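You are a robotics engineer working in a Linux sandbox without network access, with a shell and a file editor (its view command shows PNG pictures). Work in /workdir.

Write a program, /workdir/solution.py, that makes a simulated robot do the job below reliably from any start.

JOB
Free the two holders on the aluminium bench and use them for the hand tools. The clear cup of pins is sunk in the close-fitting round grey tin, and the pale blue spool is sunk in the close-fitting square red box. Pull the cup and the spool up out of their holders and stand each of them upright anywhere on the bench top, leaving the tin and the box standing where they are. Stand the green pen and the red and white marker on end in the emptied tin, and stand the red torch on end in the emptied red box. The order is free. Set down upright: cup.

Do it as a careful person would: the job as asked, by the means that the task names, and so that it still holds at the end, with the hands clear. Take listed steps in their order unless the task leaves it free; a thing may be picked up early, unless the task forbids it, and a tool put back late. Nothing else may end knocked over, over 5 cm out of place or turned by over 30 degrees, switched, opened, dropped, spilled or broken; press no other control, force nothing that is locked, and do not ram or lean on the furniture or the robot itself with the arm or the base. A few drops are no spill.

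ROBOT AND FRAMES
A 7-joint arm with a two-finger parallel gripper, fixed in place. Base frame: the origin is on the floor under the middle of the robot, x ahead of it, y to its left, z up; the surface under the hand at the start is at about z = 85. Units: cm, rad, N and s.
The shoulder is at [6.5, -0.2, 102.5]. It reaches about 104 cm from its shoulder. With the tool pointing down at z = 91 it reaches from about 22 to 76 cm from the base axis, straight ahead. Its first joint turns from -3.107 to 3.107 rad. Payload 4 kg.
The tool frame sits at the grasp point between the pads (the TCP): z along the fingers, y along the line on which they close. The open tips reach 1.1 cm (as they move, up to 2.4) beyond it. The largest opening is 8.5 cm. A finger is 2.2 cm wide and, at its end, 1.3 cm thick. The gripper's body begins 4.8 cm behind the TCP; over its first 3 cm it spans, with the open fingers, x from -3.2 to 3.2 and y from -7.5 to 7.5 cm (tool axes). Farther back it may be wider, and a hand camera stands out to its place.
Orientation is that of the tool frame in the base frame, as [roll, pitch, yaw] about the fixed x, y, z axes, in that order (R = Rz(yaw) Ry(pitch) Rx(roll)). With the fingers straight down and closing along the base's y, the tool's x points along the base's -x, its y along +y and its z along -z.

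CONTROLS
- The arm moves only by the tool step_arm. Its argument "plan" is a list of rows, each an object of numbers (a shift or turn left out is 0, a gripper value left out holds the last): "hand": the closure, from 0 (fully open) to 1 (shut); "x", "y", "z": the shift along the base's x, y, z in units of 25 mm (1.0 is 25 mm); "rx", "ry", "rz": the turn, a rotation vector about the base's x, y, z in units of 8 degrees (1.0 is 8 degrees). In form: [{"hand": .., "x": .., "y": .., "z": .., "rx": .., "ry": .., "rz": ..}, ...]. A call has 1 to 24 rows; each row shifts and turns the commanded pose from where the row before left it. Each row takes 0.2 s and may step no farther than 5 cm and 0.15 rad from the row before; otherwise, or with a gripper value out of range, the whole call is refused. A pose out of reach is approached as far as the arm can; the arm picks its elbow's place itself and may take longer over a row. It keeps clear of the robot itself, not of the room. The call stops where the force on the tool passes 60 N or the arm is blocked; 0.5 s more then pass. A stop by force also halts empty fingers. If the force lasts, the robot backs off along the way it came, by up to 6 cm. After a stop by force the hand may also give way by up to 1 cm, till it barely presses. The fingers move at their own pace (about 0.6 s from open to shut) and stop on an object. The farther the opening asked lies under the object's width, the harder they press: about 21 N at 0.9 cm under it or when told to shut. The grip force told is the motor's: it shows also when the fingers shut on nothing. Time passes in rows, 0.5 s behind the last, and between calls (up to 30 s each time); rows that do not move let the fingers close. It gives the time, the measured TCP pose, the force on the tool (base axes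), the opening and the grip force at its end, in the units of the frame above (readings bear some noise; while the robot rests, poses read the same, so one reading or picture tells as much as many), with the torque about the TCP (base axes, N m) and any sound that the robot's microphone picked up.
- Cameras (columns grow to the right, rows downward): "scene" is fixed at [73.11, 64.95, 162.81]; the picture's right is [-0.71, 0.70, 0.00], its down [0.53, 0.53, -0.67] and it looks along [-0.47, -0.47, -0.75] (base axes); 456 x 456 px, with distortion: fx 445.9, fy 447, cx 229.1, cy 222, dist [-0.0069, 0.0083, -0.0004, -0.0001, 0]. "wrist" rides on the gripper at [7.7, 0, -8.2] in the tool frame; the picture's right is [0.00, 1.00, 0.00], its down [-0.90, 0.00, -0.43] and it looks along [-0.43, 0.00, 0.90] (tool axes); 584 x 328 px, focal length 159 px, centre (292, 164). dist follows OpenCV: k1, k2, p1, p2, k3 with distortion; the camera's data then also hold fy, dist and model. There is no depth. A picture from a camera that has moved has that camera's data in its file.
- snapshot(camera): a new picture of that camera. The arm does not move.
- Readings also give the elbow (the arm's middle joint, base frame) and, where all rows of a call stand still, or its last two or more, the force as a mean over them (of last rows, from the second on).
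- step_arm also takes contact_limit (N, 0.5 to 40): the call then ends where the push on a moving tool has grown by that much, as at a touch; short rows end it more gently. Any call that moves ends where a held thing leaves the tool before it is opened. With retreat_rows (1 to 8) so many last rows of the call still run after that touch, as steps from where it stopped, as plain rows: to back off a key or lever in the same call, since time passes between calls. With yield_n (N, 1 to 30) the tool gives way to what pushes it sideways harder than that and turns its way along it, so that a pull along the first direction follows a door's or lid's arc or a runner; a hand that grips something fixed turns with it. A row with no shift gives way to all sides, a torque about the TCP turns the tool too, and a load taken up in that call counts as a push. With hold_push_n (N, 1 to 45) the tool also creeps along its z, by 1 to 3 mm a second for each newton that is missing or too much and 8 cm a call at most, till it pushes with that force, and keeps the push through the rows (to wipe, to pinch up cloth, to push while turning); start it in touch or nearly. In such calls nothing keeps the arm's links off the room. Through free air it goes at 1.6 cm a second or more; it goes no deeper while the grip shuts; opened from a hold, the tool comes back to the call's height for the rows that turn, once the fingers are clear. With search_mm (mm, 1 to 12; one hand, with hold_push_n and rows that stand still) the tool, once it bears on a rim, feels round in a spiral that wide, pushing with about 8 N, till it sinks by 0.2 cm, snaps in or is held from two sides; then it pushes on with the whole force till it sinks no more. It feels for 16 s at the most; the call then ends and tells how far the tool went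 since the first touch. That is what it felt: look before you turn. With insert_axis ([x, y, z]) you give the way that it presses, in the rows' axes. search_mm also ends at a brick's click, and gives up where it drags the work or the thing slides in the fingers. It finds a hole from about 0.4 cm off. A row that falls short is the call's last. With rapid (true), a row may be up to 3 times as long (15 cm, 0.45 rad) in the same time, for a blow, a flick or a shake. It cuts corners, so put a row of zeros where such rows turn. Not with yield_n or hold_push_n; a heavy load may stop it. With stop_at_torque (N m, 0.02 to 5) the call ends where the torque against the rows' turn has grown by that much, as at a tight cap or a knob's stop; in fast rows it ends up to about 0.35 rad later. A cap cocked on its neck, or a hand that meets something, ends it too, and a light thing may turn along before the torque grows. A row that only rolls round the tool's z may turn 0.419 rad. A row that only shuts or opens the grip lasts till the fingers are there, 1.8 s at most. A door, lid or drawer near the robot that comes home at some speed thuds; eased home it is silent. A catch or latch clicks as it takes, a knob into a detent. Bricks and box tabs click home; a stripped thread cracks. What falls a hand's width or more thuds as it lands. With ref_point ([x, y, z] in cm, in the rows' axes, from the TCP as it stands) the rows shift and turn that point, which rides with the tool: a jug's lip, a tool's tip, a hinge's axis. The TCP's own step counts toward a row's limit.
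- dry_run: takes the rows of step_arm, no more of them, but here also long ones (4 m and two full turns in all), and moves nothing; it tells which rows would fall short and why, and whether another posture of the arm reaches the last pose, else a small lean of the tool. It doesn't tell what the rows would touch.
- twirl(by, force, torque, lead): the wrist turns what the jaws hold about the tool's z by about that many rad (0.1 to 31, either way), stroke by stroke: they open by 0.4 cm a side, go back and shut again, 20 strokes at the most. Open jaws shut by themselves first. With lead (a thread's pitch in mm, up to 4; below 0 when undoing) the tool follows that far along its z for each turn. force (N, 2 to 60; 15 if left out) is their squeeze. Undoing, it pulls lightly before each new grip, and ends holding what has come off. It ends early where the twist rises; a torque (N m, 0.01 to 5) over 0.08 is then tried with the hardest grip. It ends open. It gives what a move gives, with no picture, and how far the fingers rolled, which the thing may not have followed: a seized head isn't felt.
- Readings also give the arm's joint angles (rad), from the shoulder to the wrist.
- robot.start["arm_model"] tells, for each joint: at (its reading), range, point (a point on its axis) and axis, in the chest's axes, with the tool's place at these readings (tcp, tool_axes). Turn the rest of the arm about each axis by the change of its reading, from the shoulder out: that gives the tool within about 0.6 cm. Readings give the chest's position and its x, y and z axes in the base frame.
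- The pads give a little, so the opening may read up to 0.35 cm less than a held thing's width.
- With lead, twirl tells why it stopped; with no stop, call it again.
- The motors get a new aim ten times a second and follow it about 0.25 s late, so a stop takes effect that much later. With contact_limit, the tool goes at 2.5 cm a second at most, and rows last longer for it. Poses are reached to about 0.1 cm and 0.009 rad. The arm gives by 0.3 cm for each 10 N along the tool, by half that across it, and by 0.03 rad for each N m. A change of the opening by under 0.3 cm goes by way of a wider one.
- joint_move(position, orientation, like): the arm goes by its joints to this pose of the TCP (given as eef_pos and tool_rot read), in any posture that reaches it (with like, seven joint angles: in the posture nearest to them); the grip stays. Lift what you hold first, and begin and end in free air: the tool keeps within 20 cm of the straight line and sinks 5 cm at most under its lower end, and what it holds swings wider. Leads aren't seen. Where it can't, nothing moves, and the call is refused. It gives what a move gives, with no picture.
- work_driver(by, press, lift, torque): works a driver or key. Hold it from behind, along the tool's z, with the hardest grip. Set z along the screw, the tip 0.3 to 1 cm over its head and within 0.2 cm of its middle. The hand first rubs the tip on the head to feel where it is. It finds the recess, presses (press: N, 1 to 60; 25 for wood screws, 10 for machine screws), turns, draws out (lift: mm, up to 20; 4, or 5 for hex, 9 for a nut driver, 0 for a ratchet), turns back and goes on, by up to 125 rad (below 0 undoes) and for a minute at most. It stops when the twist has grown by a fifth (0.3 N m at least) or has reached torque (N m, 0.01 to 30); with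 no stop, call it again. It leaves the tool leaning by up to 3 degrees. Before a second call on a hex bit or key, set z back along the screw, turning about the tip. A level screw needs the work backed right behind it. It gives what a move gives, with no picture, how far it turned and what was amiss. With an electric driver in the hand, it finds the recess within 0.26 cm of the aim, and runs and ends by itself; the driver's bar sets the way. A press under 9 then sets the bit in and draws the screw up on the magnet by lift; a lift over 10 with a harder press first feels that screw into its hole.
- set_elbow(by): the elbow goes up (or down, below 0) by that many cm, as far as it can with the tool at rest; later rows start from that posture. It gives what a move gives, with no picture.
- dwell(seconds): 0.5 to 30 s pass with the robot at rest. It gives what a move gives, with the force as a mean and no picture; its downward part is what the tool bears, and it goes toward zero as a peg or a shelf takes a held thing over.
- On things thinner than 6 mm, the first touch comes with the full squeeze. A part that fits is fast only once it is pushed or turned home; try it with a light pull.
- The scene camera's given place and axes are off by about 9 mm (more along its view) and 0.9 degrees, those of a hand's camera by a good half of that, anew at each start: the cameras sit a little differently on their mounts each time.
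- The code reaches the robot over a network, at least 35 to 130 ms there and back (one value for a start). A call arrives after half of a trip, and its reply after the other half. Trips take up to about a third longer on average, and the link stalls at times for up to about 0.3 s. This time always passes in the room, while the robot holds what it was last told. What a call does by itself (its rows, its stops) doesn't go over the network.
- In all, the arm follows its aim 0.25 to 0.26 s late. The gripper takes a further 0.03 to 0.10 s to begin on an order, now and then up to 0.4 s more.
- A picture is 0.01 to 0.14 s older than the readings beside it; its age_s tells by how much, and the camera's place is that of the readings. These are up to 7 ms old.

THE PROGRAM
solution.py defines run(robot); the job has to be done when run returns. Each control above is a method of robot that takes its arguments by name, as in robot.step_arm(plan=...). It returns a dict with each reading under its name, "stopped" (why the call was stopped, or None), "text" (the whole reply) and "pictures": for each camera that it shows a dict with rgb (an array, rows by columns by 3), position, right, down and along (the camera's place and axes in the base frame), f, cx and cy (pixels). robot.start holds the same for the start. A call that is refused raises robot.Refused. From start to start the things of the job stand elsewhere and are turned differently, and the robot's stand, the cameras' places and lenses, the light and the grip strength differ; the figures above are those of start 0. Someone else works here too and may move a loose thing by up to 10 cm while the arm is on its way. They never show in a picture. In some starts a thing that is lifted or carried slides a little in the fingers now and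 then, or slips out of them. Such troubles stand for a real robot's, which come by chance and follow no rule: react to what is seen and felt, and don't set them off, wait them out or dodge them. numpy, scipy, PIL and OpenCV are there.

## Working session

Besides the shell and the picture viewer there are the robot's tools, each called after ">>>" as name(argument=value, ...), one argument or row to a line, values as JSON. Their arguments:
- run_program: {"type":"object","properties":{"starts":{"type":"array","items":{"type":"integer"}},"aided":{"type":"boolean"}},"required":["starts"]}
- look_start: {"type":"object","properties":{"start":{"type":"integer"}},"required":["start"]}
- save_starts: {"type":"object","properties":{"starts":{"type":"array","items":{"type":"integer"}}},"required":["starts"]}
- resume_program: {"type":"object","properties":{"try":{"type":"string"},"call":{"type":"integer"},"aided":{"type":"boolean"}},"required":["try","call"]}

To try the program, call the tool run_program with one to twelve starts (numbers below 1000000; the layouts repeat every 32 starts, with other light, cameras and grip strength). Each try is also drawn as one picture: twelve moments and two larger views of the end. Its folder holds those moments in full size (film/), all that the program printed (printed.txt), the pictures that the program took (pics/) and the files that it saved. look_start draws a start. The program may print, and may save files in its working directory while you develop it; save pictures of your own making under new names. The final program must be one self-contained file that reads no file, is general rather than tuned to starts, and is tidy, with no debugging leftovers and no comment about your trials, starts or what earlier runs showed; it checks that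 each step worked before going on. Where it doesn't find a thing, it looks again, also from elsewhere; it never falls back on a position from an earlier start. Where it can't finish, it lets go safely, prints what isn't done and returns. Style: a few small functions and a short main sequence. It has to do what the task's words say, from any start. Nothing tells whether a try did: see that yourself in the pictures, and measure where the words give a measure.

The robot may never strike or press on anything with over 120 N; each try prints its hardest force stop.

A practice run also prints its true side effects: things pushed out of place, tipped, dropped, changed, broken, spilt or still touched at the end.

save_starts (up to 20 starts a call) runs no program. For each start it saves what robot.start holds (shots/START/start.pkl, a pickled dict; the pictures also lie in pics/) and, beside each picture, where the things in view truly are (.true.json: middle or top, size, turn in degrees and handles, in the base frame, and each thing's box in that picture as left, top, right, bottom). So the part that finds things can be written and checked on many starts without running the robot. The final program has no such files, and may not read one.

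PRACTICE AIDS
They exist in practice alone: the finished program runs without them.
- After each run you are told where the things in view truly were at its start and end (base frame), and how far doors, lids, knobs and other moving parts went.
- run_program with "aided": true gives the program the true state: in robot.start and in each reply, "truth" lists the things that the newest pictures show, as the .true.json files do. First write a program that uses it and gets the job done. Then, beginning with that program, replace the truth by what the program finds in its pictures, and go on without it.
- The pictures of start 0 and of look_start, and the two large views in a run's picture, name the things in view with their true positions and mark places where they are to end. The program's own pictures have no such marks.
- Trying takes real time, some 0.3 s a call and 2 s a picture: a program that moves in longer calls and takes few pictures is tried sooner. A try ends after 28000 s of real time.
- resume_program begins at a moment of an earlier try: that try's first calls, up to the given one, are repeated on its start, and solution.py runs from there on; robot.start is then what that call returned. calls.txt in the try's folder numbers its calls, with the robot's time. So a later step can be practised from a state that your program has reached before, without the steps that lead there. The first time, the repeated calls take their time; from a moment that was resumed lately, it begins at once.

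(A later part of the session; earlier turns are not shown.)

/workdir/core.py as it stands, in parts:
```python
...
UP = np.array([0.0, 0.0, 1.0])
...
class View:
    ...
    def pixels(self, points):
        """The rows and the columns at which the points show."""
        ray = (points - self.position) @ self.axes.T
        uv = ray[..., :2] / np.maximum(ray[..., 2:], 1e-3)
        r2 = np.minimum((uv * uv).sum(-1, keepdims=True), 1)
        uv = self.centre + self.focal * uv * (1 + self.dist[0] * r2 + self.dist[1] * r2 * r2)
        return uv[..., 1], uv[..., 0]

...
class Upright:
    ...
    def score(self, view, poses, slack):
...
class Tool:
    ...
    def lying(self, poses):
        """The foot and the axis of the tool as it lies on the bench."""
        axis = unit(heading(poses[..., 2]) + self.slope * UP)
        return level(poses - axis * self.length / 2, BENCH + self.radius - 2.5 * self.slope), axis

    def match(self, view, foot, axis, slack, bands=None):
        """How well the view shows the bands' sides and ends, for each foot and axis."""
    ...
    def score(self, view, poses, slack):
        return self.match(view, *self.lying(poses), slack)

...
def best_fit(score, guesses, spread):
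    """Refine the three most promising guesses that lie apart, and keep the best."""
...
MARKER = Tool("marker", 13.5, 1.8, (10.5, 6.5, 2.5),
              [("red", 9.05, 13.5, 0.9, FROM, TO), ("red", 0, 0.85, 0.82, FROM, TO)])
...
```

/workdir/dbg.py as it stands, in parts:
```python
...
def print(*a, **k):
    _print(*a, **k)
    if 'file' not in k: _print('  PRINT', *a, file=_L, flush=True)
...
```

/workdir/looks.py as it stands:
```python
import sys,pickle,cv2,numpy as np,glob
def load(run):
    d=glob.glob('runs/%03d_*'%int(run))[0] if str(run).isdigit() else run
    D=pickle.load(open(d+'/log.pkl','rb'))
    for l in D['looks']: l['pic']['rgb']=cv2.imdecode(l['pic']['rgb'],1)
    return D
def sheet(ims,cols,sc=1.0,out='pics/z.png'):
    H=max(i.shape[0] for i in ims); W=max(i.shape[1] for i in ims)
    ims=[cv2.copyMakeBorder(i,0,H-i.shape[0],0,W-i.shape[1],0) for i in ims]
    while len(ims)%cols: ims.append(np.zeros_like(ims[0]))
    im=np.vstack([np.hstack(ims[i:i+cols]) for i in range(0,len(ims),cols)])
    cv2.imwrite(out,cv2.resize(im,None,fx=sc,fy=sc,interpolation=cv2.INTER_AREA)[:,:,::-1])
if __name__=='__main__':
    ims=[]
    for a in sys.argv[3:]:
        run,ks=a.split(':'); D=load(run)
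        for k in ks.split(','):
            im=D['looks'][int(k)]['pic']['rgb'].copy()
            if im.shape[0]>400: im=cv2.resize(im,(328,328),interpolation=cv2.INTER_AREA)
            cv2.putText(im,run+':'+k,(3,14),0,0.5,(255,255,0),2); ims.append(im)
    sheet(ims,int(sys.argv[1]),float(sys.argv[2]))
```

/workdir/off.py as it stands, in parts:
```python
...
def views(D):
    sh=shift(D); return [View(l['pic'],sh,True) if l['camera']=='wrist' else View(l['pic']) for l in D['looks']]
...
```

View /workdir/runs/024_start69/film.png

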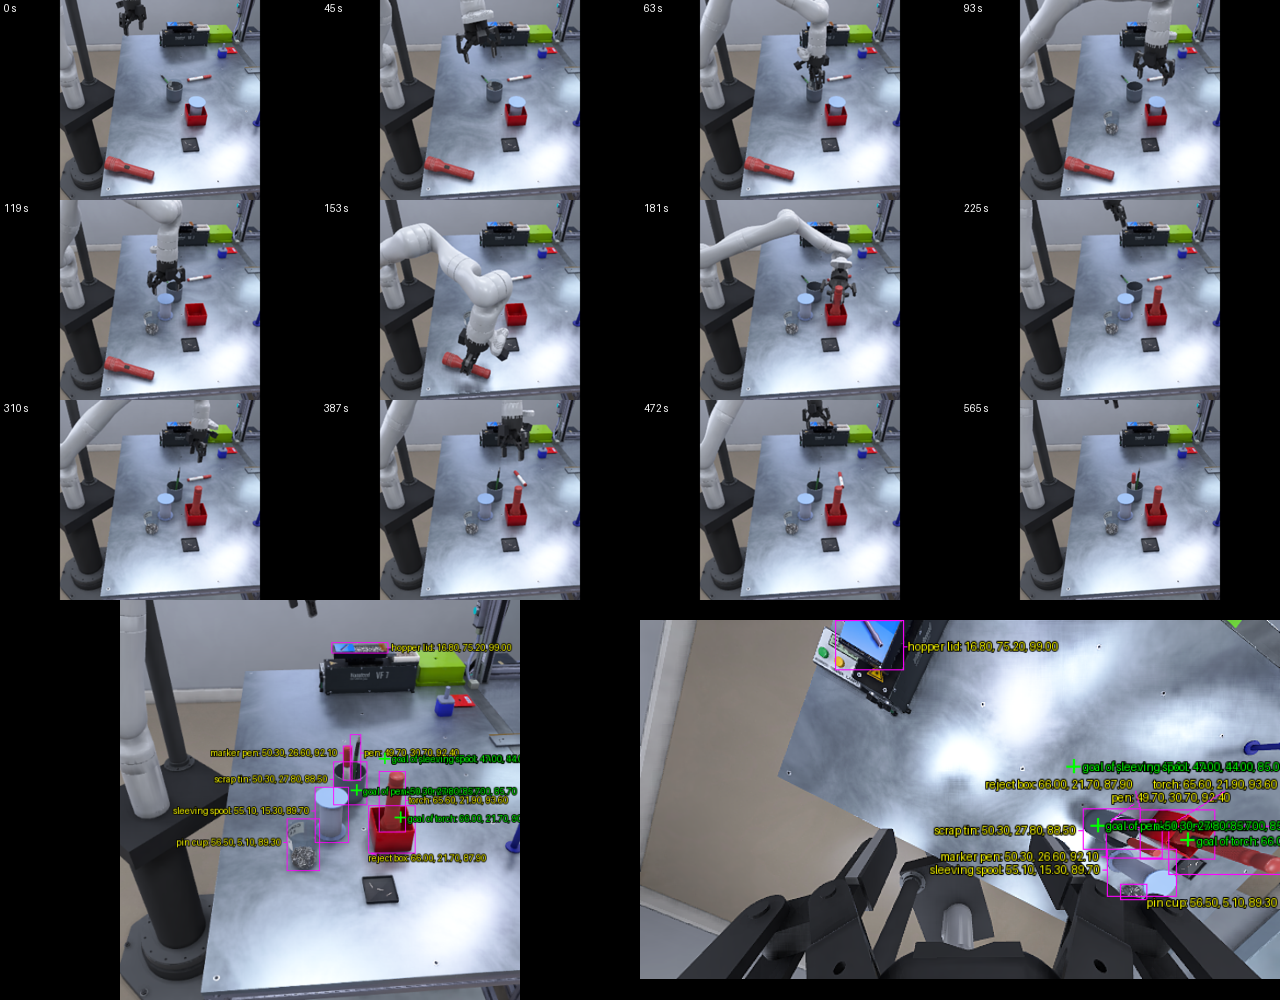

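>>> run_program(
  starts=[70,71,72,73,74,75,76,77,78,79,80,81],
)

```text
start 70: the program ran to its end; ended at 597 s after 269 calls; force stops 0; side effects: none; picture: runs/025_start70/film.png
truly, at the start (base frame, cm): pin cup middle [41.6, 27.5, 89.7], turned -45.0 degrees; aluminium bench top top [47.0, 44.0, 85.0], turned -45.0 degrees; sleeving spool middle [57.1, 21.8, 90.1], turned -45.0 degrees; marker pen middle [35.3, 59.4, 85.9], turned 161.0 degrees; scrap tin middle [41.6, 27.5, 88.5], turned -45.0 degrees; pen middle [17.2, 32.3, 85.5], turned 86.0 degrees; torch middle [46.9, 14.5, 87.2], turned 176.0 degrees; reject box middle [57.1, 21.8, 87.9], turned -45.0 degrees
truly, at the end (base frame, cm): pin cup middle [30.8, 33.6, 89.3], turned -26.0 degrees; aluminium bench top top [47.0, 44.0, 85.0], turned -45.0 degrees; sleeving spool middle [52.2, 41.1, 89.7], turned -20.0 degrees; marker pen middle [41.6, 27.5, 92.1], turned -55.0 degrees; scrap tin middle [41.4, 27.9, 88.5], turned -43.0 degrees; pen middle [40.0, 30.6, 92.4], turned 113.0 degrees; torch middle [57.4, 22.1, 93.6], turned 94.0 degrees; reject box middle [57.2, 21.8, 87.9], turned -45.0 degrees; hopper lid middle [16.8, 75.2, 99.0], turned to -0.0 degrees (shut 0.0, open 112.0)
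truly, parts that move: hopper lid turns from 0 (shut) to 112 (open) degrees: -0 at the start, -0 to -0 on the way, -0 at the end; backlight button slides from 0 (shut) to 4 (open) mm: -0 at the start, -0 to -0 on the way, -0 at the end; shake button slides from 0 (shut) to 4 (open) mm: -0 at the start, -0 to -0 on the way, -0 at the end; feed button slides from 0 (shut) to 4 (open) mm: -0 at the start, -0 to -0 on the way, -0 at the end
spool: the box was not seen in its place
pen: the fingers did not close on it
marker: it slipped out of the fingers
marker: it slipped out of the fingers
marker: its top end is hard to get at, so it is laid down and taken anew
Done.

start 71: the program ran to its end; ended at 606 s after 256 calls; force stops 0; side effects: none; picture: runs/025_start71/film.png
truly, at the start (base frame, cm): pin cup middle [42.4, 35.4, 89.7], turned -45.0 degrees; aluminium bench top top [50.6, 40.4, 85.0], turned -45.0 degrees; sleeving spool middle [58.0, 29.7, 90.1], turned -45.0 degrees; marker pen middle [47.9, 55.5, 85.9], turned -177.0 degrees; scrap tin middle [42.4, 35.4, 88.5], turned -45.0 degrees; pen middle [29.3, 44.4, 85.5], turned -97.0 degrees; torch middle [31.0, 14.9, 87.2], turned 13.0 degrees; reject box middle [58.0, 29.7, 87.9], turned -45.0 degrees; hopper lid middle [20.4, 71.7, 99.0], turned to -0.0 degrees (shut 0.0, open 112.0)
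truly, at the end (base frame, cm): pin cup middle [39.3, 47.4, 89.3], turned -34.0 degrees; aluminium bench top top [50.6, 40.4, 85.0], turned -45.0 degrees; sleeving spool middle [52.2, 7.2, 89.7], turned -66.0 degrees; marker pen middle [47.9, 55.5, 85.9], turned -177.0 degrees; scrap tin middle [43.2, 35.0, 88.5], turned -46.0 degrees; pen middle [45.7, 33.5, 92.4], turned -32.0 degrees; torch middle [58.1, 29.4, 93.6], turned 113.0 degrees; reject box middle [58.0, 29.7, 87.9], turned -45.0 degrees; pressed parts dish middle [76.0, 5.3, 85.4], turned -45.0 degrees
truly, parts that move: hopper lid turns from 0 (shut) to 112 (open) degrees: -0 at the start, -0 to -0 on the way, -0 at the end; backlight button slides from 0 (shut) to 4 (open) mm: -0 at the start, -0 to -0 on the way, -0 at the end; shake button slides from 0 (shut) to 4 (open) mm: -0 at the start, -0 to -0 on the way, -0 at the end; feed button slides from 0 (shut) to 4 (open) mm: -0 at the start, -0 to -0 on the way, -0 at the end
marker: the marker was not found
marker: the marker was not found
marker: the marker was not found
marker: the marker was not found
marker: the marker was not found
marker: the marker was not found
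marker: the marker was not found
marker: the marker was not found
Not put in place: marker.

start 72: the program ran to its end; ended at 286 s after 150 calls; force stops 0; side effects: none; picture: runs/025_start72/film.png
truly, at the start (base frame, cm): pin cup middle [52.4, 38.3, 89.7], turned -45.0 degrees; aluminium bench top top [47.0, 44.0, 85.0], turned -45.0 degrees; sleeving spool middle [67.9, 32.6, 90.1], turned -45.0 degrees; marker pen middle [25.7, 37.0, 85.9], turned -138.0 degrees; scrap tin middle [52.4, 38.3, 88.5], turned -45.0 degrees; pen middle [16.5, 52.7, 85.5], turned -135.0 degrees; torch middle [61.9, 16.4, 87.2], turned 20.0 degrees; reject box middle [67.9, 32.6, 87.9], turned -45.0 degrees
truly, at the end (base frame, cm): pin cup middle [43.7, 53.0, 89.3], turned -30.0 degrees; aluminium bench top top [47.0, 44.0, 85.0], turned -45.0 degrees; sleeving spool middle [57.1, 26.2, 89.7], turned -46.0 degrees; marker pen middle [51.2, 38.6, 92.1], turned -27.0 degrees; scrap tin middle [53.0, 37.8, 88.5], turned -44.0 degrees; pen middle [55.4, 36.1, 92.5], turned -34.0 degrees; torch middle [67.9, 32.2, 93.6], turned 99.0 degrees; reject box middle [67.9, 32.6, 87.9], turned -45.0 degrees; pressed parts dish middle [72.5, 8.9, 85.4], turned -45.0 degrees
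truly, parts that move: hopper lid turns from 0 (shut) to 112 (open) degrees: -0 at the start, -0 to -0 on the way, -0 at the end; backlight button slides from 0 (shut) to 4 (open) mm: -0 at the start, -0 to -0 on the way, -0 at the end; shake button slides from 0 (shut) to 4 (open) mm: -0 at the start, -0 to -0 on the way, -0 at the end; feed button slides from 0 (shut) to 4 (open) mm: -0 at the start, -0 to -0 on the way, -0 at the end
Done.

start 73: the program ran to its end; ended at 375 s after 180 calls; force stops 0; side effects: none; picture: runs/025_start73/film.png
truly, at the start (base frame, cm): pin cup middle [42.4, 35.4, 89.7], turned -45.0 degrees; aluminium bench top top [47.0, 44.0, 85.0], turned -45.0 degrees; sleeving spool middle [58.0, 29.7, 90.1], turned -45.0 degrees; marker pen middle [44.9, 60.6, 85.9], turned 120.0 degrees; scrap tin middle [42.4, 35.4, 88.5], turned -45.0 degrees; pen middle [25.7, 30.5, 85.5], turned 82.0 degrees; torch middle [62.7, -5.1, 87.2], turned 8.0 degrees; reject box middle [58.0, 29.7, 87.9], turned -45.0 degrees; pressed parts dish middle [72.5, 8.9, 85.4], turned -45.0 degrees
truly, at the end (base frame, cm): pin cup middle [32.5, 52.7, 89.3], turned -26.0 degrees; aluminium bench top top [47.0, 44.0, 85.0], turned -45.0 degrees; sleeving spool middle [45.9, 17.7, 89.7], turned -51.0 degrees; marker pen middle [43.2, 34.5, 92.1], turned 125.0 degrees; scrap tin middle [42.2, 35.9, 88.5], turned -45.0 degrees; pen middle [40.9, 38.6, 92.4], turned 122.0 degrees; torch middle [57.9, 30.2, 93.6], turned -35.0 degrees; reject box middle [58.0, 29.7, 87.9], turned -45.0 degrees; hopper lid middle [16.8, 75.2, 99.0], turned to -0.0 degrees (shut 0.0, open 112.0)
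truly, parts that move: hopper lid turns from 0 (shut) to 112 (open) degrees: -0 at the start, -0 to -0 on the way, -0 at the end; shake button slides from 0 (shut) to 4 (open) mm: -0 at the start, -0 to -0 on the way, -0 at the end; backlight button slides from 0 (shut) to 4 (open) mm: -0 at the start, -0 to -0 on the way, -0 at the end; feed button slides from 0 (shut) to 4 (open) mm: -0 at the start, -0 to -0 on the way, -0 at the end
marker: its top end is hard to get at, so it is laid down and taken anew
Done.

start 74: the program ran to its end; ended at 273 s after 142 calls; force stops 0; side effects: none; picture: runs/025_start74/film.png
truly, at the start (base frame, cm): pin cup middle [38.2, 24.1, 89.7], turned -45.0 degrees; aluminium bench top top [47.0, 44.0, 85.0], turned -45.0 degrees; sleeving spool middle [53.7, 18.4, 90.1], turned -45.0 degrees; marker pen middle [32.9, 51.8, 85.9], turned -142.0 degrees; scrap tin middle [38.2, 24.1, 88.5], turned -45.0 degrees; pen middle [14.7, 34.1, 85.5], turned -56.0 degrees; torch middle [43.8, 5.0, 87.2], turned 90.0 degrees; reject box middle [53.7, 18.4, 87.9], turned -45.0 degrees
truly, at the end (base frame, cm): pin cup middle [42.6, 40.5, 89.3], turned -35.0 degrees; aluminium bench top top [47.0, 44.0, 85.0], turned -45.0 degrees; sleeving spool middle [63.5, 0.8, 89.7], turned -66.0 degrees; marker pen middle [38.6, 22.9, 92.1], turned 105.0 degrees; scrap tin middle [38.0, 24.6, 88.5], turned -48.0 degrees; pen middle [37.4, 27.6, 92.4], turned 103.0 degrees; torch middle [53.6, 18.5, 93.6], turned -51.0 degrees; reject box middle [53.7, 18.4, 87.9], turned -45.0 degrees; hopper lid middle [16.8, 75.2, 99.0], turned to -0.0 degrees (shut 0.0, open 112.0); backlight button middle [5.4, 73.8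, 88.4], slid to -0.0 (shut 0.0, open 0.4); shake button middle [3.1, 76.1, 88.4], slid to -0.0 (shut 0.0, open 0.4); feed button middle [0.8, 78.4, 88.4], slid to -0.0 (shut 0.0, open 0.4)
truly, parts that move: hopper lid turns from 0 (shut) to 112 (open) degrees: -0 at the start, -0 to -0 on the way, -0 at the end; backlight button slides from 0 (shut) to 4 (open) mm: -0 at the start, -0 to -0 on the way, -0 at the end; shake button slides from 0 (shut) to 4 (open) mm: -0 at the start, -0 to -0 on the way, -0 at the end; feed button slides from 0 (shut) to 4 (open) mm: -0 at the start, -0 to -0 on the way, -0 at the end
Done.

start 75: the program ran to its end; ended at 619 s after 284 calls; force stops 0; side effects: none; picture: runs/025_start75/film.png
truly, at the start (base frame, cm): pin cup middle [40.2, 30.5, 89.7], turned -45.0 degrees; aluminium bench top top [43.5, 40.5, 85.0], turned -45.0 degrees; sleeving spool middle [55.8, 24.8, 90.1], turned -45.0 degrees; marker pen middle [36.7, 56.9, 85.9], turned 1.0 degrees; scrap tin middle [40.2, 30.5, 88.5], turned -45.0 degrees; pen middle [24.6, 18.0, 85.5], turned 40.0 degrees; torch middle [43.4, -0.7, 87.2], turned -141.0 degrees; reject box middle [55.8, 24.8, 87.9], turned -45.0 degrees; pressed parts dish middle [68.9, 5.3, 85.4], turned -45.0 degrees
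truly, at the end (base frame, cm): pin cup middle [18.0, 36.3, 89.3], turned -15.0 degrees; aluminium bench top top [43.5, 40.5, 85.0], turned -45.0 degrees; sleeving spool middle [55.8, 41.7, 89.7], turned -31.0 degrees; marker pen middle [38.9, 31.0, 92.1], turned -12.0 degrees; scrap tin middle [40.4, 30.4, 88.5], turned -45.0 degrees; pen middle [43.0, 28.9, 92.4], turned -31.0 degrees; torch middle [55.6, 24.6, 93.6], turned 42.0 degrees; reject box middle [55.8, 24.8, 87.9], turned -45.0 degrees; pressed parts dish middle [68.9, 5.3, 85.4], turned -45.0 degrees
truly, parts that move: hopper lid turns from 0 (shut) to 112 (open) degrees: -0 at the start, -0 to -0 on the way, -0 at the end; shake button slides from 0 (shut) to 4 (open) mm: -0 at the start, -0 to -0 on the way, -0 at the end; backlight button slides from 0 (shut) to 4 (open) mm: -0 at the start, -0 to -0 on the way, -0 at the end; feed button slides from 0 (shut) to 4 (open) mm: -0 at the start, -0 to -0 on the way, -0 at the end
torch: it slipped out of the fingers
torch: it slipped out of the fingers
marker: it slipped out of the fingers
marker: its top end is hard to get at, so it is laid down and taken anew
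marker: the fingers did not close on it
Done.

start 76: the program ran to its end; ended at 286 s after 146 calls; force stops 0; side effects: none; picture: runs/025_start76/film.png
truly, at the start (base frame, cm): pin cup middle [59.0, 25.9, 89.7], turned -45.0 degrees; aluminium bench top top [54.1, 44.0, 85.0], turned -45.0 degrees; sleeving spool middle [74.5, 20.3, 90.1], turned -45.0 degrees; marker pen middle [32.3, 42.9, 85.9], turned 61.0 degrees; scrap tin middle [59.0, 25.9, 88.5], turned -45.0 degrees; pen middle [42.1, 20.9, 85.5], turned -67.0 degrees; torch middle [71.9, -4.0, 87.2], turned 141.0 degrees; reject box middle [74.5, 20.3, 87.9], turned -45.0 degrees
truly, at the end (base frame, cm): pin cup middle [52.3, 15.0, 89.3], turned -53.0 degrees; aluminium bench top top [54.1, 44.0, 85.0], turned -45.0 degrees; sleeving spool middle [74.7, 34.6, 89.7], turned -34.0 degrees; marker pen middle [59.1, 24.6, 92.1], turned 94.0 degrees; scrap tin middle [58.8, 26.5, 88.5], turned -45.0 degrees; pen middle [58.1, 29.4, 92.4], turned 106.0 degrees; torch middle [74.3, 20.0, 93.6], turned 55.0 degrees; reject box middle [74.5, 20.3, 87.9], turned -45.0 degrees; hopper lid middle [23.9, 75.2, 99.0], turned to -0.0 degrees (shut 0.0, open 112.0); backlight button middle [12.5, 73.8, 88.4], slid to -0.0 (shut 0.0, open 0.4); shake button middle [10.2, 76.1, 88.4], slid to -0.0 (shut 0.0, open 0.4); feed button middle [7.8, 78.4, 88.4], slid to -0.0 (shut 0.0, open 0.4)
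truly, parts that move: hopper lid turns from 0 (shut) to 112 (open) degrees: -0 at the start, -0 to -0 on the way, -0 at the end; backlight button slides from 0 (shut) to 4 (open) mm: -0 at the start, -0 to -0 on the way, -0 at the end; shake button slides from 0 (shut) to 4 (open) mm: -0 at the start, -0 to -0 on the way, -0 at the end; feed button slides from 0 (shut) to 4 (open) mm: -0 at the start, -0 to -0 on the way, -0 at the end
Done.

start 77: the program ran to its end; ended at 383 s after 186 calls; force stops 0; side effects: none; picture: runs/025_start77/film.png
truly, at the start (base frame, cm): pin cup middle [51.6, 26.2, 89.7], turned -45.0 degrees; aluminium bench top top [47.0, 44.0, 85.0], turned -45.0 degrees; sleeving spool middle [67.2, 20.5, 90.1], turned -45.0 degrees; marker pen middle [37.9, 59.6, 85.9], turned 75.0 degrees; scrap tin middle [51.6, 26.2, 88.5], turned -45.0 degrees; pen middle [30.5, 19.7, 85.5], turned -39.0 degrees; torch middle [61.7, -11.7, 87.2], turned 150.0 degrees; reject box middle [67.2, 20.5, 87.9], turned -45.0 degrees
truly, at the end (base frame, cm): pin cup middle [51.7, 6.2, 89.3], turned -67.0 degrees; aluminium bench top top [47.0, 44.0, 85.0], turned -45.0 degrees; sleeving spool middle [64.0, 32.6, 89.7], turned -34.0 degrees; marker pen middle [51.9, 24.8, 92.1], turned 105.0 degrees; scrap tin middle [51.5, 26.4, 88.5], turned -46.0 degrees; pen middle [50.9, 29.3, 92.4], turned 99.0 degrees; torch middle [67.1, 20.6, 93.6], turned 99.0 degrees; reject box middle [67.2, 20.5, 87.9], turned -45.0 degrees; hopper lid middle [16.8, 75.2, 99.0], turned to -0.0 degrees (shut 0.0, open 112.0)
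truly, parts that move: hopper lid turns from 0 (shut) to 112 (open) degrees: -0 at the start, -0 to -0 on the way, -0 at the end; backlight button slides from 0 (shut) to 4 (open) mm: -0 at the start, -0 to -0 on the way, -0 at the end; shake button slides from 0 (shut) to 4 (open) mm: -0 at the start, -0 to -0 on the way, -0 at the end; feed button slides from 0 (shut) to 4 (open) mm: -0 at the start, -0 to -0 on the way, -0 at the end
marker: its top end is hard to get at, so it is laid down and taken anew
Done.

start 78: the program ran to its end; ended at 524 s after 248 calls; force stops 0; side effects: none; picture: runs/025_start78/film.png
truly, at the start (base frame, cm): pin cup middle [39.3, 25.2, 89.7], turned -45.0 degrees; aluminium bench top top [43.5, 40.5, 85.0], turned -45.0 degrees; sleeving spool middle [54.9, 19.5, 90.1], turned -45.0 degrees; marker pen middle [26.7, 19.7, 85.9], turned 19.0 degrees; scrap tin middle [39.3, 25.2, 88.5], turned -45.0 degrees; pen middle [16.9, 34.4, 85.5], turned 10.0 degrees; torch middle [56.4, 0.5, 87.2], turned 126.0 degrees; reject box middle [54.9, 19.5, 87.9], turned -45.0 degrees
truly, at the end (base frame, cm): pin cup middle [61.5, 31.2, 89.3], turned -45.0 degrees; aluminium bench top top [43.5, 40.5, 85.0], turned -45.0 degrees; sleeving spool middle [48.7, 41.6, 89.7], turned -21.0 degrees; marker pen middle [39.4, 24.7, 92.1], turned 163.0 degrees; scrap tin middle [39.0, 25.7, 88.5], turned -45.0 degrees; pen middle [37.6, 28.3, 92.4], turned 122.0 degrees; torch middle [54.9, 19.4, 93.6], turned 105.0 degrees; reject box middle [54.4, 19.5, 87.9], turned -45.0 degrees; hopper lid middle [13.3, 71.7, 99.0], turned to -0.0 degrees (shut 0.0, open 112.0); backlight button middle [1.9, 70.2,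 88.4], slid to -0.0 (shut 0.0, open 0.4); shake button middle [-0.5, 72.5, 88.4], slid to -0.0 (shut 0.0, open 0.4); feed button middle [-2.8, 74.9, 88.4], slid to -0.0 (shut 0.0, open 0.4)
truly, parts that move: hopper lid turns from 0 (shut) to 112 (open) degrees: -0 at the start, -0 to -0 on the way, -0 at the end; shake button slides from 0 (shut) to 4 (open) mm: -0 at the start, -0 to -0 on the way, -0 at the end; backlight button slides from 0 (shut) to 4 (open) mm: -0 at the start, -0 to -0 on the way, -0 at the end; feed button slides from 0 (shut) to 4 (open) mm: -0 at the start, -0 to -0 on the way, -0 at the end
spool: the box was not seen in its place
marker: it seems to have shifted in the fingers, so it is laid down and taken anew
marker: it slipped out of the fingers
marker: the fingers met something
Done.

start 79: the program ran to its end; ended at 480 s after 230 calls; force stops 0; side effects: none; picture: runs/025_start79/film.png
truly, at the start (base frame, cm): pin cup middle [40.4, 30.4, 89.7], turned -45.0 degrees; aluminium bench top top [47.0, 36.9, 85.0], turned -45.0 degrees; sleeving spool middle [55.9, 24.7, 90.1], turned -45.0 degrees; marker pen middle [32.9, 50.6, 85.9], turned -74.0 degrees; scrap tin middle [40.4, 30.4, 88.5], turned -45.0 degrees; pen middle [4.9, 45.3, 85.5], turned -112.0 degrees; torch middle [53.8, 12.1, 87.2], turned 119.0 degrees; reject box middle [55.9, 24.7, 87.9], turned -45.0 degrees
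truly, at the end (base frame, cm): pin cup middle [17.5, 30.4, 89.3], turned -16.0 degrees; aluminium bench top top [47.0, 36.9, 85.0], turned -45.0 degrees; sleeving spool middle [50.7, 43.9, 89.7], turned -27.0 degrees; marker pen middle [40.7, 29.2, 92.2], turned 60.0 degrees; scrap tin middle [40.1, 30.7, 88.5], turned -45.0 degrees; pen middle [40.7, 32.1, 90.8], turned 63.0 degrees; torch middle [56.0, 24.4, 93.6], turned 114.0 degrees; reject box middle [55.9, 24.6, 87.9], turned -45.0 degrees; hopper lid middle [16.8, 68.2, 99.0], turned to -0.0 degrees (shut 0.0, open 112.0); backlight button middle [5.4, 66.7, 88.4], slid to -0.0 (shut 0.0, open 0.4); turning post middle [47.6, 72.1, 89.3], turned -45.0 degrees; shake button middle [3.1, 69.0, 88.4], slid to -0.0 (shut 0.0, open 0.4)
truly, parts that move: hopper lid turns from 0 (shut) to 112 (open) degrees: -0 at the start, -0 to -0 on the way, -0 at the end; backlight button slides from 0 (shut) to 4 (open) mm: -0 at the start, -0 to -0 on the way, -0 at the end; shake button slides from 0 (shut) to 4 (open) mm: -0 at the start, -0 to -0 on the way, -0 at the end; feed button slides from 0 (shut) to 4 (open) mm: -0 at the start, -0 to -0 on the way, -0 at the end
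spool: the box was not seen in its place
pen: the arm fell short
pen: the arm fell short
Done.

start 80: the program ran to its end; ended at 286 s after 149 calls; force stops 0; side effects: none; picture: runs/025_start80/film.png
truly, at the start (base frame, cm): pin cup middle [46.7, 24.0, 89.7], turned -45.0 degrees; aluminium bench top top [43.5, 40.4, 85.0], turned -45.0 degrees; sleeving spool middle [62.3, 18.3, 90.1], turned -45.0 degrees; marker pen middle [55.7, 38.5, 85.9], turned 69.0 degrees; scrap tin middle [46.7, 24.0, 88.5], turned -45.0 degrees; pen middle [31.0, 39.4, 85.5], turned -147.0 degrees; torch middle [59.5, -1.3, 87.2], turned -25.0 degrees; reject box middle [62.3, 18.3, 87.9], turned -45.0 degrees
truly, at the end (base frame, cm): pin cup middle [22.9, 23.6, 89.3], turned -41.0 degrees; aluminium bench top top [43.5, 40.4, 85.0], turned -45.0 degrees; sleeving spool middle [59.0, 30.4, 89.7], turned -33.0 degrees; marker pen middle [46.8, 22.7, 92.1], turned -105.0 degrees; scrap tin middle [46.4, 24.7, 88.5], turned -47.0 degrees; pen middle [45.7, 27.6, 92.5], turned 104.0 degrees; torch middle [62.3, 18.4, 93.6], turned 112.0 degrees; reject box middle [62.3, 18.3, 87.9], turned -45.0 degrees; hopper lid middle [13.3, 71.7, 99.0], turned to -0.0 degrees (shut 0.0, open 112.0); backlight button middle [1.9, 70.2, 88.4], slid to -0.0 (shut 0.0, open 0.4); shake button middle [-0.4, 72.5, 88.4], slid to -0.0 (shut 0.0, open 0.4); feed button middle [-2.7, 74.9, 88.4], slid to -0.0 (shut 0.0, open 0.4)
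truly, parts that move: hopper lid turns from 0 (shut) to 112 (open) degrees: -0 at the start, -0 to -0 on the way, -0 at the end; shake button slides from 0 (shut) to 4 (open) mm: -0 at the start, -0 to -0 on the way, -0 at the end; backlight button slides from 0 (shut) to 4 (open) mm: -0 at the start, -0 to -0 on the way, -0 at the end; feed button slides from 0 (shut) to 4 (open) mm: -0 at the start, -0 to -0 on the way, -0 at the end
Done.

start 81: the program ran to its end; ended at 289 s after 147 calls; force stops 0; side effects: none; picture: runs/025_start81/film.png
truly, at the start (base frame, cm): pin cup middle [41.7, 34.7, 89.7], turned -45.0 degrees; aluminium bench top top [39.9, 44.0, 85.0], turned -45.0 degrees; sleeving spool middle [57.3, 29.0, 90.1], turned -45.0 degrees; marker pen middle [9.9, 54.0, 85.9], turned -99.0 degrees; scrap tin middle [41.7, 34.7, 88.5], turned -45.0 degrees; pen middle [34.9, 48.5, 85.5], turned -43.0 degrees; torch middle [43.4, -5.5, 87.2], turned -39.0 degrees; reject box middle [57.3, 29.0, 87.9], turned -45.0 degrees; pressed parts dish middle [65.4, 8.9, 85.4], turned -45.0 degrees
truly, at the end (base frame, cm): pin cup middle [18.6, 34.5, 89.3], turned -18.0 degrees; aluminium bench top top [39.9, 44.0, 85.0], turned -45.0 degrees; sleeving spool middle [51.7, 9.9, 89.7], turned -64.0 degrees; marker pen middle [40.9, 35.4, 92.1], turned -27.0 degrees; scrap tin middle [42.2, 34.5, 88.5], turned -47.0 degrees; pen middle [44.8, 33.1, 92.4], turned -30.0 degrees; torch middle [56.9, 29.3, 93.6], turned -35.0 degrees; reject box middle [56.9, 29.2, 87.9], turned -45.0 degrees; pressed parts dish middle [65.4, 8.9, 85.4], turned -45.0 degrees
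truly, parts that move: hopper lid turns from 0 (shut) to 112 (open) degrees: -0 at the start, -0 to -0 on the way, -0 at the end; backlight button slides from 0 (shut) to 4 (open) mm: -0 at the start, -0 to -0 on the way, -0 at the end; shake button slides from 0 (shut) to 4 (open) mm: -0 at the start, -0 to -0 on the way, -0 at the end; feed button slides from 0 (shut) to 4 (open) mm: -0 at the start, -0 to -0 on the way, -0 at the end
Done.
```

```bash
cd /workdir && python summ.py 25 | cut -c1-330; grep "FIND marker" runs/025_start71/log.txt; echo; grep -n "fell short" -B14 runs/025_start79/log.txt | cut -c1-150
```

```text
70: cu0- sp0- [spool: the box was not seen in its place] to0- weak-pen0.54 [pen: the fingers did not close on it] pe30d ma30u [marker: slip] ma30u [marker: slip] weak-marker0.54 ma30u [marker: aux] ma10d [Done.] cpu193 
71: cu0- sp0- to10d pe20u [marker: the marker was not found] [marker: the marker was not found] [marker: the marker was not found] [marker: the marker was not found] [marker: the marker was not found] [marker: the marker was not found] [marker: the marker was not found] [marker: the marker was not found] [Not put in place: marke
72: cu0- sp10u to30u pe20u ma10d [Done.] cpu63 
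73: cu0- sp0- to20d weak-pen0.52 pe20d ma15d [marker: aux] ma30d [Done.] cpu91 
74: cu0- sp0- to30d pe10u weak-marker0.49 ma20d A0.54 [Done.] cpu57 
75: cu0- sp0- to30d [torch: slip] to10d [torch: slip] to30u pe0- ma0- [marker: slip] ma0- [marker: aux] [marker: the fingers did not close on it] ma30d [Done.] cpu189 
76: cu0- sp20u to0- pe0- ma20d [Done.] cpu59 
77: cu0- sp0- to10d pe30d ma0- [marker: aux] ma30d [Done.] cpu95 
78: cu0- sp0- [spool: the box was not seen in its place] to30d pe30d ma10d c32 [marker: shift] ma30d [marker: slip] [marker: the fingers met something] weak-marker0.48 ma30d [Done.] cpu157 
79: cu0- sp0- [spool: the box was not seen in its place] to30d pe20d [pen: the arm fell short] pe20d [pen: the arm fell short] pe20d ma20u [Done.] cpu132 
80: cu0- low1.06 weak-tin0.50 sp0- to20d pe20u ma10d [Done.] cpu63 
81: cu0- sp0- to20d pe10u ma20u [Done.] cpu60 
  FIND marker look 4 n 5 [47.9, 56.1, 3.2] fit 0.75  
  FIND marker look 21 n 1 [47.9, 55.1, 3.2] fit 0.43  NONE
  FIND marker look 26 n 5 [47.9, 56.0, 3.2] fit 0.72  
  FIND marker look 27 n 1 [47.9, 55.2, 3.2] fit 0.40  NONE
  FIND marker look 32 n 5 [47.9, 56.1, 3.2] fit 0.74  
  FIND marker look 33 n 1 [47.9, 55.1, 3.2] fit 0.38  NONE
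  FIND marker look 38 n 5 [47.9, 55.9, 3.2] fit 0.84  
  FIND marker look 39 n 1 [47.9, 55.2, 3.2] fit 0.43  NONE
  FIND marker look 44 n 5 [47.9, 56.0, 3.2] fit 0.73  
  FIND marker look 45 n 1 [47.9, 55.2, 3.2] fit 0.40  NONE
  FIND marker look 50 n 5 [48.0, 56.1, 3.2] fit 0.73  
  FIND marker look 51 n 1 [48.0, 55.2, 3.2] fit 0.40  NONE
  FIND marker look 56 n 5 [47.9, 56.0, 3.2] fit 0.83  
  FIND marker look 57 n 1 [47.9, 55.2, 3.2] fit 0.41  NONE
  FIND marker look 62 n 5 [47.9, 55.9, 3.2] fit 0.75  
  FIND marker look 63 n 1 [47.9, 55.2, 3.2] fit 0.41  NONE
  FIND marker look 68 n 5 [47.9, 56.5, 3.2] fit 0.71  

113-     step 8 t207 [4.1, 41.4, 99.8] w 8.48 F [-1.0, -0.0, -0.0] q [1.4, 0.1, -0.4, 2.0, 0.3, 0.8, 2.4]  
114-     grip 0.00 t208 [4.1, 41.4, 99.8] w 8.48 F [0.0, -0.0, 0.0] q [1.4, 0.1, -0.4, 2.0, 0.3, 0.8, 2.4]  
115-  FIND pen look 21 n 1 [4.9, 45.2, 4.3] fit 0.94  
116-     grip 0.58 t210 [4.1, 41.4, 99.8] w 3.53 F [0.0, 1.0, -0.0] q [1.4, 0.1, -0.4, 2.0, 0.3, 0.8, 2.4]  
117-     step 2 t214 [3.3, 40.7, 92.2] w 3.53 F [2.0, 0.0, -0.0] q [1.6, 0.2, -0.3, 2.1, 0.5, 0.5, 2.1]  
118-  FIND pen look 22 n 1 [4.9, 45.2, 4.3] fit 0.86  
119-     step 1 t215 [3.3, 41.0, 90.8] w 3.53 F [0.0, 0.0, -1.0] q [1.6, 0.3, -0.2, 2.1, 0.5, 0.5, 2.1]  
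120-     step 11 t218 [3.0, 40.9, 87.6] w 3.53 F [0.0, -1.0, 0.0] q [1.6, 0.3, -0.2, 2.2, 0.7, 0.4, 1.9]  
121-     grip 1.00 t220 [3.1, 40.9, 87.7] w 0.91 F [0.0, -0.0, 1.0] q [1.6, 0.3, -0.2, 2.2, 0.7, 0.4, 1.9]  
122-  HELD pen 0.91 tilt 20 cam dn
123-     step 6 t222 [3.1, 40.9, 92.6] w 0.91 F [-1.0, 1.0, -1.0] q [1.5, 0.2, -0.4, 2.1, 0.6, 0.6, 2.1]  
124-  ARCH 0.45 [0.0, 0.0, 0.1, 0.1, 0.1, 0.2, 0.2, 0.2, 0.2, 0.2, 0.2, 0.5, 0.5, 0.5, 0.5, 0.4, 0.2, 0.2, 0.1, 0.1, 0.2, 0.2, 0.1, 0.1, 0.0]
125-  REFUSED joint_move it found no way there; nothing moved [1.5, -0.2, -0.4, 2.1, 0.6, 0.6, 2.1]
126-     step 5 t223 [3.3, 41.0, 100.5] w 0.91 F [-1.0, -0.0, 0.0] q [1.4, 0.0, -0.4, 2.1, 0.5, 0.6, 2.1]  
127:  PRINT pen: the arm fell short
--
161-     join 0 t297 [4.0, 40.9, 99.7] w 8.51 F [-0.0, -0.0, -0.0] q [1.7, 0.1, -0.0, 2.0, 0.2, 0.8, 2.5]  LIKE 0.03
162-     grip 0.00 t298 [4.0, 40.9, 99.8] w 8.51 F [0.0, -0.0, -0.0] q [1.7, 0.1, -0.0, 2.0, 0.2, 0.8, 2.5]  
163-  FIND pen look 29 n 1 [4.7, 45.1, 4.3] fit 0.91  
164-     grip 0.58 t300 [4.0, 40.9, 99.8] w 3.54 F [0.0, -1.0, -1.0] q [1.7, 0.1, -0.0, 2.0, 0.2, 0.8, 2.5]  
165-     step 2 t304 [3.0, 40.8, 92.0] w 3.54 F [-0.0, -0.0, -0.0] q [1.5, 0.3, -0.3, 2.1, 0.6, 0.6, 2.1]  
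166-  FIND pen look 30 n 1 [4.8, 45.2, 4.3] fit 0.83  
167-     step 1 t306 [3.0, 41.2, 90.8] w 3.54 F [-0.0, 0.0, -0.0] q [1.5, 0.3, -0.3, 2.1, 0.6, 0.5, 2.0]  
168-     step 11 t309 [3.1, 41.1, 88.2] w 3.54 F [1.0, 0.0, 0.0] q [1.6, 0.3, -0.3, 2.2, 0.7, 0.4, 1.9]  
169-     grip 1.00 t311 [3.1, 41.1, 88.2] w 0.8 F [0.0, -1.0, -0.0] q [1.6, 0.3, -0.3, 2.2, 0.7, 0.4, 1.9]  
170-  HELD pen 0.8 tilt 20 cam dn
171-     step 6 t313 [3.1, 41.1, 93.0] w 0.8 F [-0.0, 1.0, 0.0] q [1.5, 0.2, -0.4, 2.1, 0.5, 0.6, 2.1]  
172-  ARCH 0.45 [0.0, 0.0, 0.1, 0.1, 0.1, 0.2, 0.2, 0.2, 0.2, 0.2, 0.4, 0.5, 0.5, 0.5, 0.4, 0.2, 0.2, 0.2, 0.1, 0.1, 0.2, 0.2, 0.1, 0.1, 0.0]
173-  REFUSED joint_move it found no way there; nothing moved [1.5, -0.2, -0.4, 2.1, 0.5, 0.6, 2.1]
174-     step 5 t316 [3.0, 41.5, 102.0] w 0.8 F [0.0, 0.0, 0.0] q [0.6, 0.1, -1.3, 2.1, 0.7, 0.7, 2.0]  
175:  PRINT pen: the arm fell short
```

```bash
cd /workdir && sed -n '176,290p' runs/025_start79/log.txt | grep -v "join 0" | cut -c1-140 | tail -52; python looks.py 2 1.0 runs/025_start71:21,39
```

```text
  FIND pen look 38 n 1 [1.7, 44.6, 1.7] fit 0.75  
     step 1 t380 [1.2, 49.2, 90.8] w 3.57 F [0.0, 1.0, -0.0] q [1.6, 0.8, -0.0, 1.1, 0.0, 1.6, -0.0]  
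     step 11 t382 [1.3, 49.3, 87.8] w 3.57 F [-0.0, 0.0, 1.0] q [1.6, 0.9, -0.0, 1.2, 0.0, 1.5, -0.0]  
     grip 1.00 t384 [1.3, 49.3, 87.8] w 0.88 F [-0.0, -0.0, 0.0] q [1.6, 0.9, -0.0, 1.2, 0.0, 1.5, -0.0]  
  HELD pen 0.88 tilt 20 cam dn
     step 6 t386 [1.3, 49.1, 92.7] w 0.88 F [-0.0, 0.0, -0.0] q [1.6, 0.8, -0.1, 1.1, 0.0, 1.6, -0.0]  
  CHANGE pen 0
     step 1 t399 [40.1, 30.8, 107.3] w 0.88 F [0.0, 0.0, -0.0] q [0.1, 0.5, -0.0, 1.6, -0.9, 1.6, 2.2]  
     step 19 t403 [40.0, 30.9, 99.8] w 0.88 F [0.0, -1.0, -0.0] q [0.1, 0.6, -0.0, 1.7, -1.0, 1.5, 2.4]  
     step 5 t405 [39.6, 32.1, 99.9] w 0.88 F [0.0, 0.0, -0.0] q [0.2, 0.6, -0.0, 1.7, -1.0, 1.4, 2.4]  
     step 19 t408 [39.4, 32.1, 97.9] w 0.88 F [1.0, -1.0, 0.0] q [0.2, 0.7, -0.0, 1.7, -1.0, 1.4, 2.4] stopped in row 13: the force on the t
  LOWER 0.53 True
  INSERT pen True 0.5
     grip 0.64 t409 [39.4, 32.0, 97.9] w 3.07 F [-1.0, -0.0, 0.0] q [0.2, 0.7, -0.0, 1.7, -1.0, 1.4, 2.4]  
     step 5 t410 [42.5, 26.7, 101.4] w 3.07 F [-1.0, 1.0, -1.0] q [0.1, 0.7, -0.0, 1.6, -0.9, 1.6, 2.4]  
     step 3 t412 [42.4, 26.8, 110.5] w 3.07 F [-1.0, 1.0, -0.0] q [0.1, 0.5, -0.0, 1.5, -0.9, 1.7, 2.2]  
     grip 0.00 t413 [42.5, 26.8, 110.4] w 8.53 F [-1.0, -0.0, 1.0] q [0.1, 0.5, -0.0, 1.5, -0.9, 1.7, 2.2]  
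  STAND pen look 41 [-1.5, 2.9, -0.6, 0.4] fit 0.82
     grip 0.00 t423 [34.6, 46.5, 99.8] w 8.53 F [0.0, 0.0, 0.0] q [0.8, 0.5, -0.0, 1.5, -0.3, 1.0, 1.1]  
  FIND marker look 42 n 1 [33.2, 50.9, 5.0] fit 0.95  
     grip 0.50 t425 [34.6, 46.5, 99.8] w 4.31 F [-0.0, 0.0, 0.0] q [0.8, 0.5, -0.0, 1.5, -0.3, 1.0, 1.1]  
     step 2 t428 [34.2, 46.5, 92.2] w 4.31 F [1.0, 0.0, 1.0] q [0.8, 0.5, -0.0, 1.6, -0.4, 0.8, 1.2]  
  FIND marker look 43 n 1 [33.2, 51.0, 5.0] fit 0.90  
     step 1 t430 [34.5, 46.8, 90.9] w 4.31 F [-0.0, 1.0, 0.0] q [0.8, 0.6, -0.1, 1.6, -0.4, 0.8, 1.2]  
     step 11 t433 [34.4, 46.7, 87.8] w 4.31 F [1.0, 0.0, 0.0] q [0.8, 0.6, -0.1, 1.7, -0.4, 0.7, 1.2]  
     grip 1.00 t435 [34.4, 46.7, 87.7] w 2.0 F [0.0, -1.0, 0.0] q [0.8, 0.6, -0.1, 1.7, -0.4, 0.7, 1.2]  
  HELD marker 2.0 tilt 20 cam up
     step 6 t437 [34.3, 46.6, 92.6] w 2.0 F [1.0, -0.0, 0.0] q [0.8, 0.5, -0.0, 1.6, -0.4, 0.8, 1.2]  
  ARCH 0.45 [0.0, 0.1, 0.1, 0.1, 0.2, 0.2, 0.2, 0.2, 0.3, 0.3, 0.4, 0.4, 0.4, 0.5, 0.5, 0.4, 0.4, 0.4, 0.4, 0.3, 0.2, 0.2, 0.1, 0.1, 0.0]
  CHANGE marker 0
     step 1 t450 [41.2, 27.3, 106.6] w 2.0 F [-1.0, -0.0, 1.0] q [-0.0, 0.5, -0.0, 1.8, -1.1, 1.5, -0.8]  
     step 19 t454 [41.2, 27.3, 99.2] w 2.0 F [-0.0, -0.0, -1.0] q [-0.0, 0.7, -0.0, 1.9, -1.1, 1.4, -0.6]  
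     step 1 t455 [41.2, 27.4, 99.0] w 2.0 F [-1.0, 0.0, 0.0] q [-0.0, 0.7, -0.0, 1.9, -1.1, 1.4, -0.6]  
     step 19 t459 [41.2, 27.4, 96.4] w 2.0 F [-0.0, -0.0, 0.0] q [-0.0, 0.7, -0.0, 1.9, -1.2, 1.4, -0.5] stopped in row 16: the force on the
  LOWER -0.17 True
  INSERT marker True -0.2
     grip 0.55 t460 [41.2, 27.4, 96.4] w 3.78 F [0.0, 0.0, 0.0] q [-0.0, 0.7, -0.0, 1.9, -1.2, 1.4, -0.5]  
     step 5 t462 [43.1, 20.8, 99.0] w 3.78 F [1.0, 0.0, 1.0] q [-0.1, 0.7, 0.0, 1.8, -1.0, 1.5, -0.6]  
     step 3 t463 [42.9, 21.0, 107.8] w 3.78 F [-1.0, 0.0, -0.0] q [-0.1, 0.5, 0.0, 1.8, -1.0, 1.6, -0.8]  
     grip 0.00 t464 [42.9, 21.0, 107.8] w 8.52 F [-0.0, -0.0, -0.0] q [-0.1, 0.5, 0.0, 1.8, -1.0, 1.6, -0.8]  
  STAND marker look 46 [0.3, -2.2, 0.4, -2.7] fit 0.86
     grip 0.00 t465 [42.9, 21.0, 107.8] w 8.52 F [-0.0, 0.0, 0.0] q [-0.1, 0.5, 0.0, 1.8, -1.0, 1.6, -0.8]  
  FIND box look 51 n 5 [56.2, 24.6, 0.8] fit 0.93  
  FIND tin look 51 n 5 [40.8, 30.7, 0.0] fit 0.95  
  STAND torch look 51 [0.4, 0.4, 0.2, 0.9] fit 0.91
  FIND torch look 51 n 5 [67.5, 13.6, 2.4] fit 0.35  NONE
  STAND pen look 51 [1.2, 3.0, -1.9, -1.9] fit 0.87
  FIND pen look 51 n 5 [37.5, 42.5, 1.7] fit 0.51  NONE
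  STAND marker look 51 [0.5, -1.2, 0.2, -1.2] fit 0.95
  FIND marker look 51 n 5 [41.9, 26.9, 5.2] fit 0.27  NONE
  PRINT Done.
  CPU 132
```

View /workdir/pics/z.png

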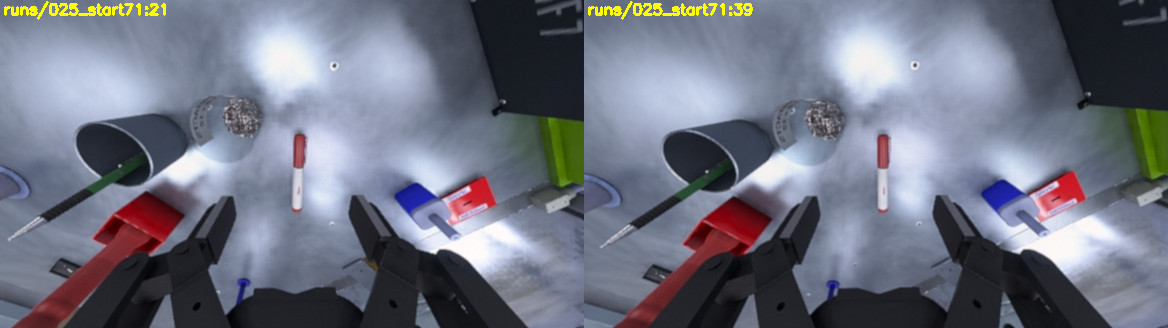

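```bash
cd /workdir && cat off.py; grep "CAL" runs/025_start71/log.txt; grep -n "FIND" runs/025_start71/log.txt | head -24 | cut -c1-80; python - <<'E'
from off import *
D=looks.load('runs/025_start71'); V=views(D); v=V[21]
pose=np.array([47.9,55.15,np.radians(183)])
pose,f=best_fit(lambda p,s: MARKER.score(v,p,s),pose[None]+np.zeros((3,3)),np.array([.5,.5,.08])); print(pose,f)
foot,axis=MARKER.lying(pose[None])
for b in MARKER.bands: print(b, MARKER.match(v,foot,axis,0,[b]), MARKER.match(v,foot,axis,0,[b[:4]]))
im=D['looks'][21]['pic']['rgb'].copy(); s=8
r0,c0=120,275
crop=cv2.resize(im[r0:r0+105,c0:c0+50],None,fx=s,fy=s,interpolation=cv2.INTER_NEAREST)
m=cv2.resize((v.maps['red'][r0:r0+105,c0:c0+50]*255).astype(np.uint8),None,fx=s,fy=s,interpolation=cv2.INTER_NEAREST); m=np.dstack([m]*3)
for t in (0,0.85,9.05,13.5):
  for k in (-1,1):
    r,c=v.pixels(foot[0]+t*axis[0]+k*0.9*np.cross(axis[0],UP))
    for I in crop,m: cv2.circle(I,(int((c-c0+.5)*s),int((r-r0+.5)*s)),3,(0,255,0),-1)
looks.sheet([crop,m],2,0.6)
print(im[150,290:310])
E
```

```text
# offline replay helpers
from core import *
import core, looks
N=dict(tin='scrap tin', box='reject box', torch='torch', pen='pen', marker='marker pen')
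TH={('tin',1):TIN,('box',1):BOX,('box',2):FULL_BOX,('torch',0):TORCH,('pen',0):PEN,('marker',0):MARKER}
def pose_of(l): return np.array(l['reading']['eef_pos']),Rotation.from_euler('xyz',l['reading']['tool_rot']).as_matrix()
def shift(D):
    c=D.get('cal') or [camera_shift(l['pic'],*pose_of(l)) for l in D['looks'][:6]]
    return np.median([s for s,f in sorted(c,key=lambda s:s[1])[len(c)//2:]],0)
def views(D):
    sh=shift(D); return [View(l['pic'],sh,True) if l['camera']=='wrist' else View(l['pic']) for l in D['looks']]
def err(th,x,t):
    m=90 if th.name=='box' else 360
    return np.r_[x[:2]-t['centre'][:2],0 if th is TIN else (np.degrees(x[2])-t['yaw']-180*(th is TORCH)+m/2)%m-m/2]
     CAL [-0.13, -0.23, -0.19] 0.79
     CAL [-0.23, -0.23, -0.65] 0.66
     CAL [-0.17, -0.15, -0.23] 0.82
     CAL [-0.16, -0.13, -0.19] 0.65
     CAL [-0.14, -0.11, -0.26] 0.80
     CAL [-0.14, -0.08, -0.17] 0.75
     CAL [-0.14, -0.07, -0.12] 0.83
     CAL [-0.12, -0.07, -0.2] 0.78
13:  FIND box look 4 n 5 [57.8, 30.3, 0.9] fit 0.80  
14:  FIND tin look 4 n 5 [42.4, 35.8, -0.1] fit 1.00  
15:  FIND torch look 4 n 5 [31.2, 15.2, 3.4] fit 0.69  
16:  FIND pen look 4 n 5 [29.4, 44.9, 4.6] fit 0.78  
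17:  FIND marker look 4 n 5 [47.9, 56.1, 3.2] fit 0.75  
21:  FIND tin look 5 n 1 [42.6, 35.5, 0.0] fit 0.89  
25:  FIND tin look 6 n 1 [42.7, 35.4, -0.1] fit 0.76  
37:  FIND tin look 7 n 1 [42.7, 35.8, -0.1] fit 0.89  
38:  FIND cup look 7 n 1 [39.6, 47.6, -0.1] fit 0.91  
41:  FIND box look 8 n 1 [57.9, 29.8, 0.8] fit 0.71  
44:  FIND box look 9 n 1 [58.0, 29.7, 0.8] fit 0.68  
55:  FIND box look 10 n 1 [58.2, 30.3, 0.8] fit 0.93  
56:  FIND spool look 10 n 1 [52.4, 7.3, -0.1] fit 0.92  
61:  FIND torch look 11 n 1 [31.1, 14.6, 3.4] fit 0.92  
64:  FIND torch look 12 n 1 [31.1, 14.7, 3.4] fit 0.95  
91:  FIND pen look 16 n 1 [29.2, 44.4, 4.6] fit 0.55  
94:  FIND pen look 17 n 1 [29.3, 44.5, 4.6] fit 0.58  
119:  FIND marker look 21 n 1 [47.9, 55.1, 3.2] fit 0.43  NONE
131:  FIND box look 26 n 5 [58.2, 30.1, 0.8] fit 0.69  
132:  FIND tin look 26 n 5 [43.2, 35.4, -0.1] fit 1.00  
134:  FIND torch look 26 n 5 [74.5, 21.9, 2.7] fit 0.52  NONE
136:  FIND pen look 26 n 5 [53.4, 29.7, 5.8] fit 0.57  NONE
138:  FIND marker look 26 n 5 [47.9, 56.0, 3.2] fit 0.72  
143:  FIND marker look 27 n 1 [47.9, 55.2, 3.2] fit 0.40  NONE
[47.93941129 55.12160542  3.18676853] 0.42917746927120004
('red', 9.05, 13.5, 0.9, 0, -1) [0.51629688] [0.38680062]
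('red', 0, 0.85, 0.82, 0, -1) [0.28822824] [0.001181]
[[183 189 217]
 [188 192 220]
 [184 178 203]
 [152 125 144]
 [119  66  78]
 [123  52  60]
 [151  75  83]
 [170  97 105]
 [161  87  96]
 [166  91 101]
 [168  92 102]
 [157  83  92]
 [153  83  92]
 [132  75  87]
 [150 114 130]
 [176 159 178]
 [176 171 190]
 [205 207 224]
 [218 222 240]
 [217 221 241]]
```

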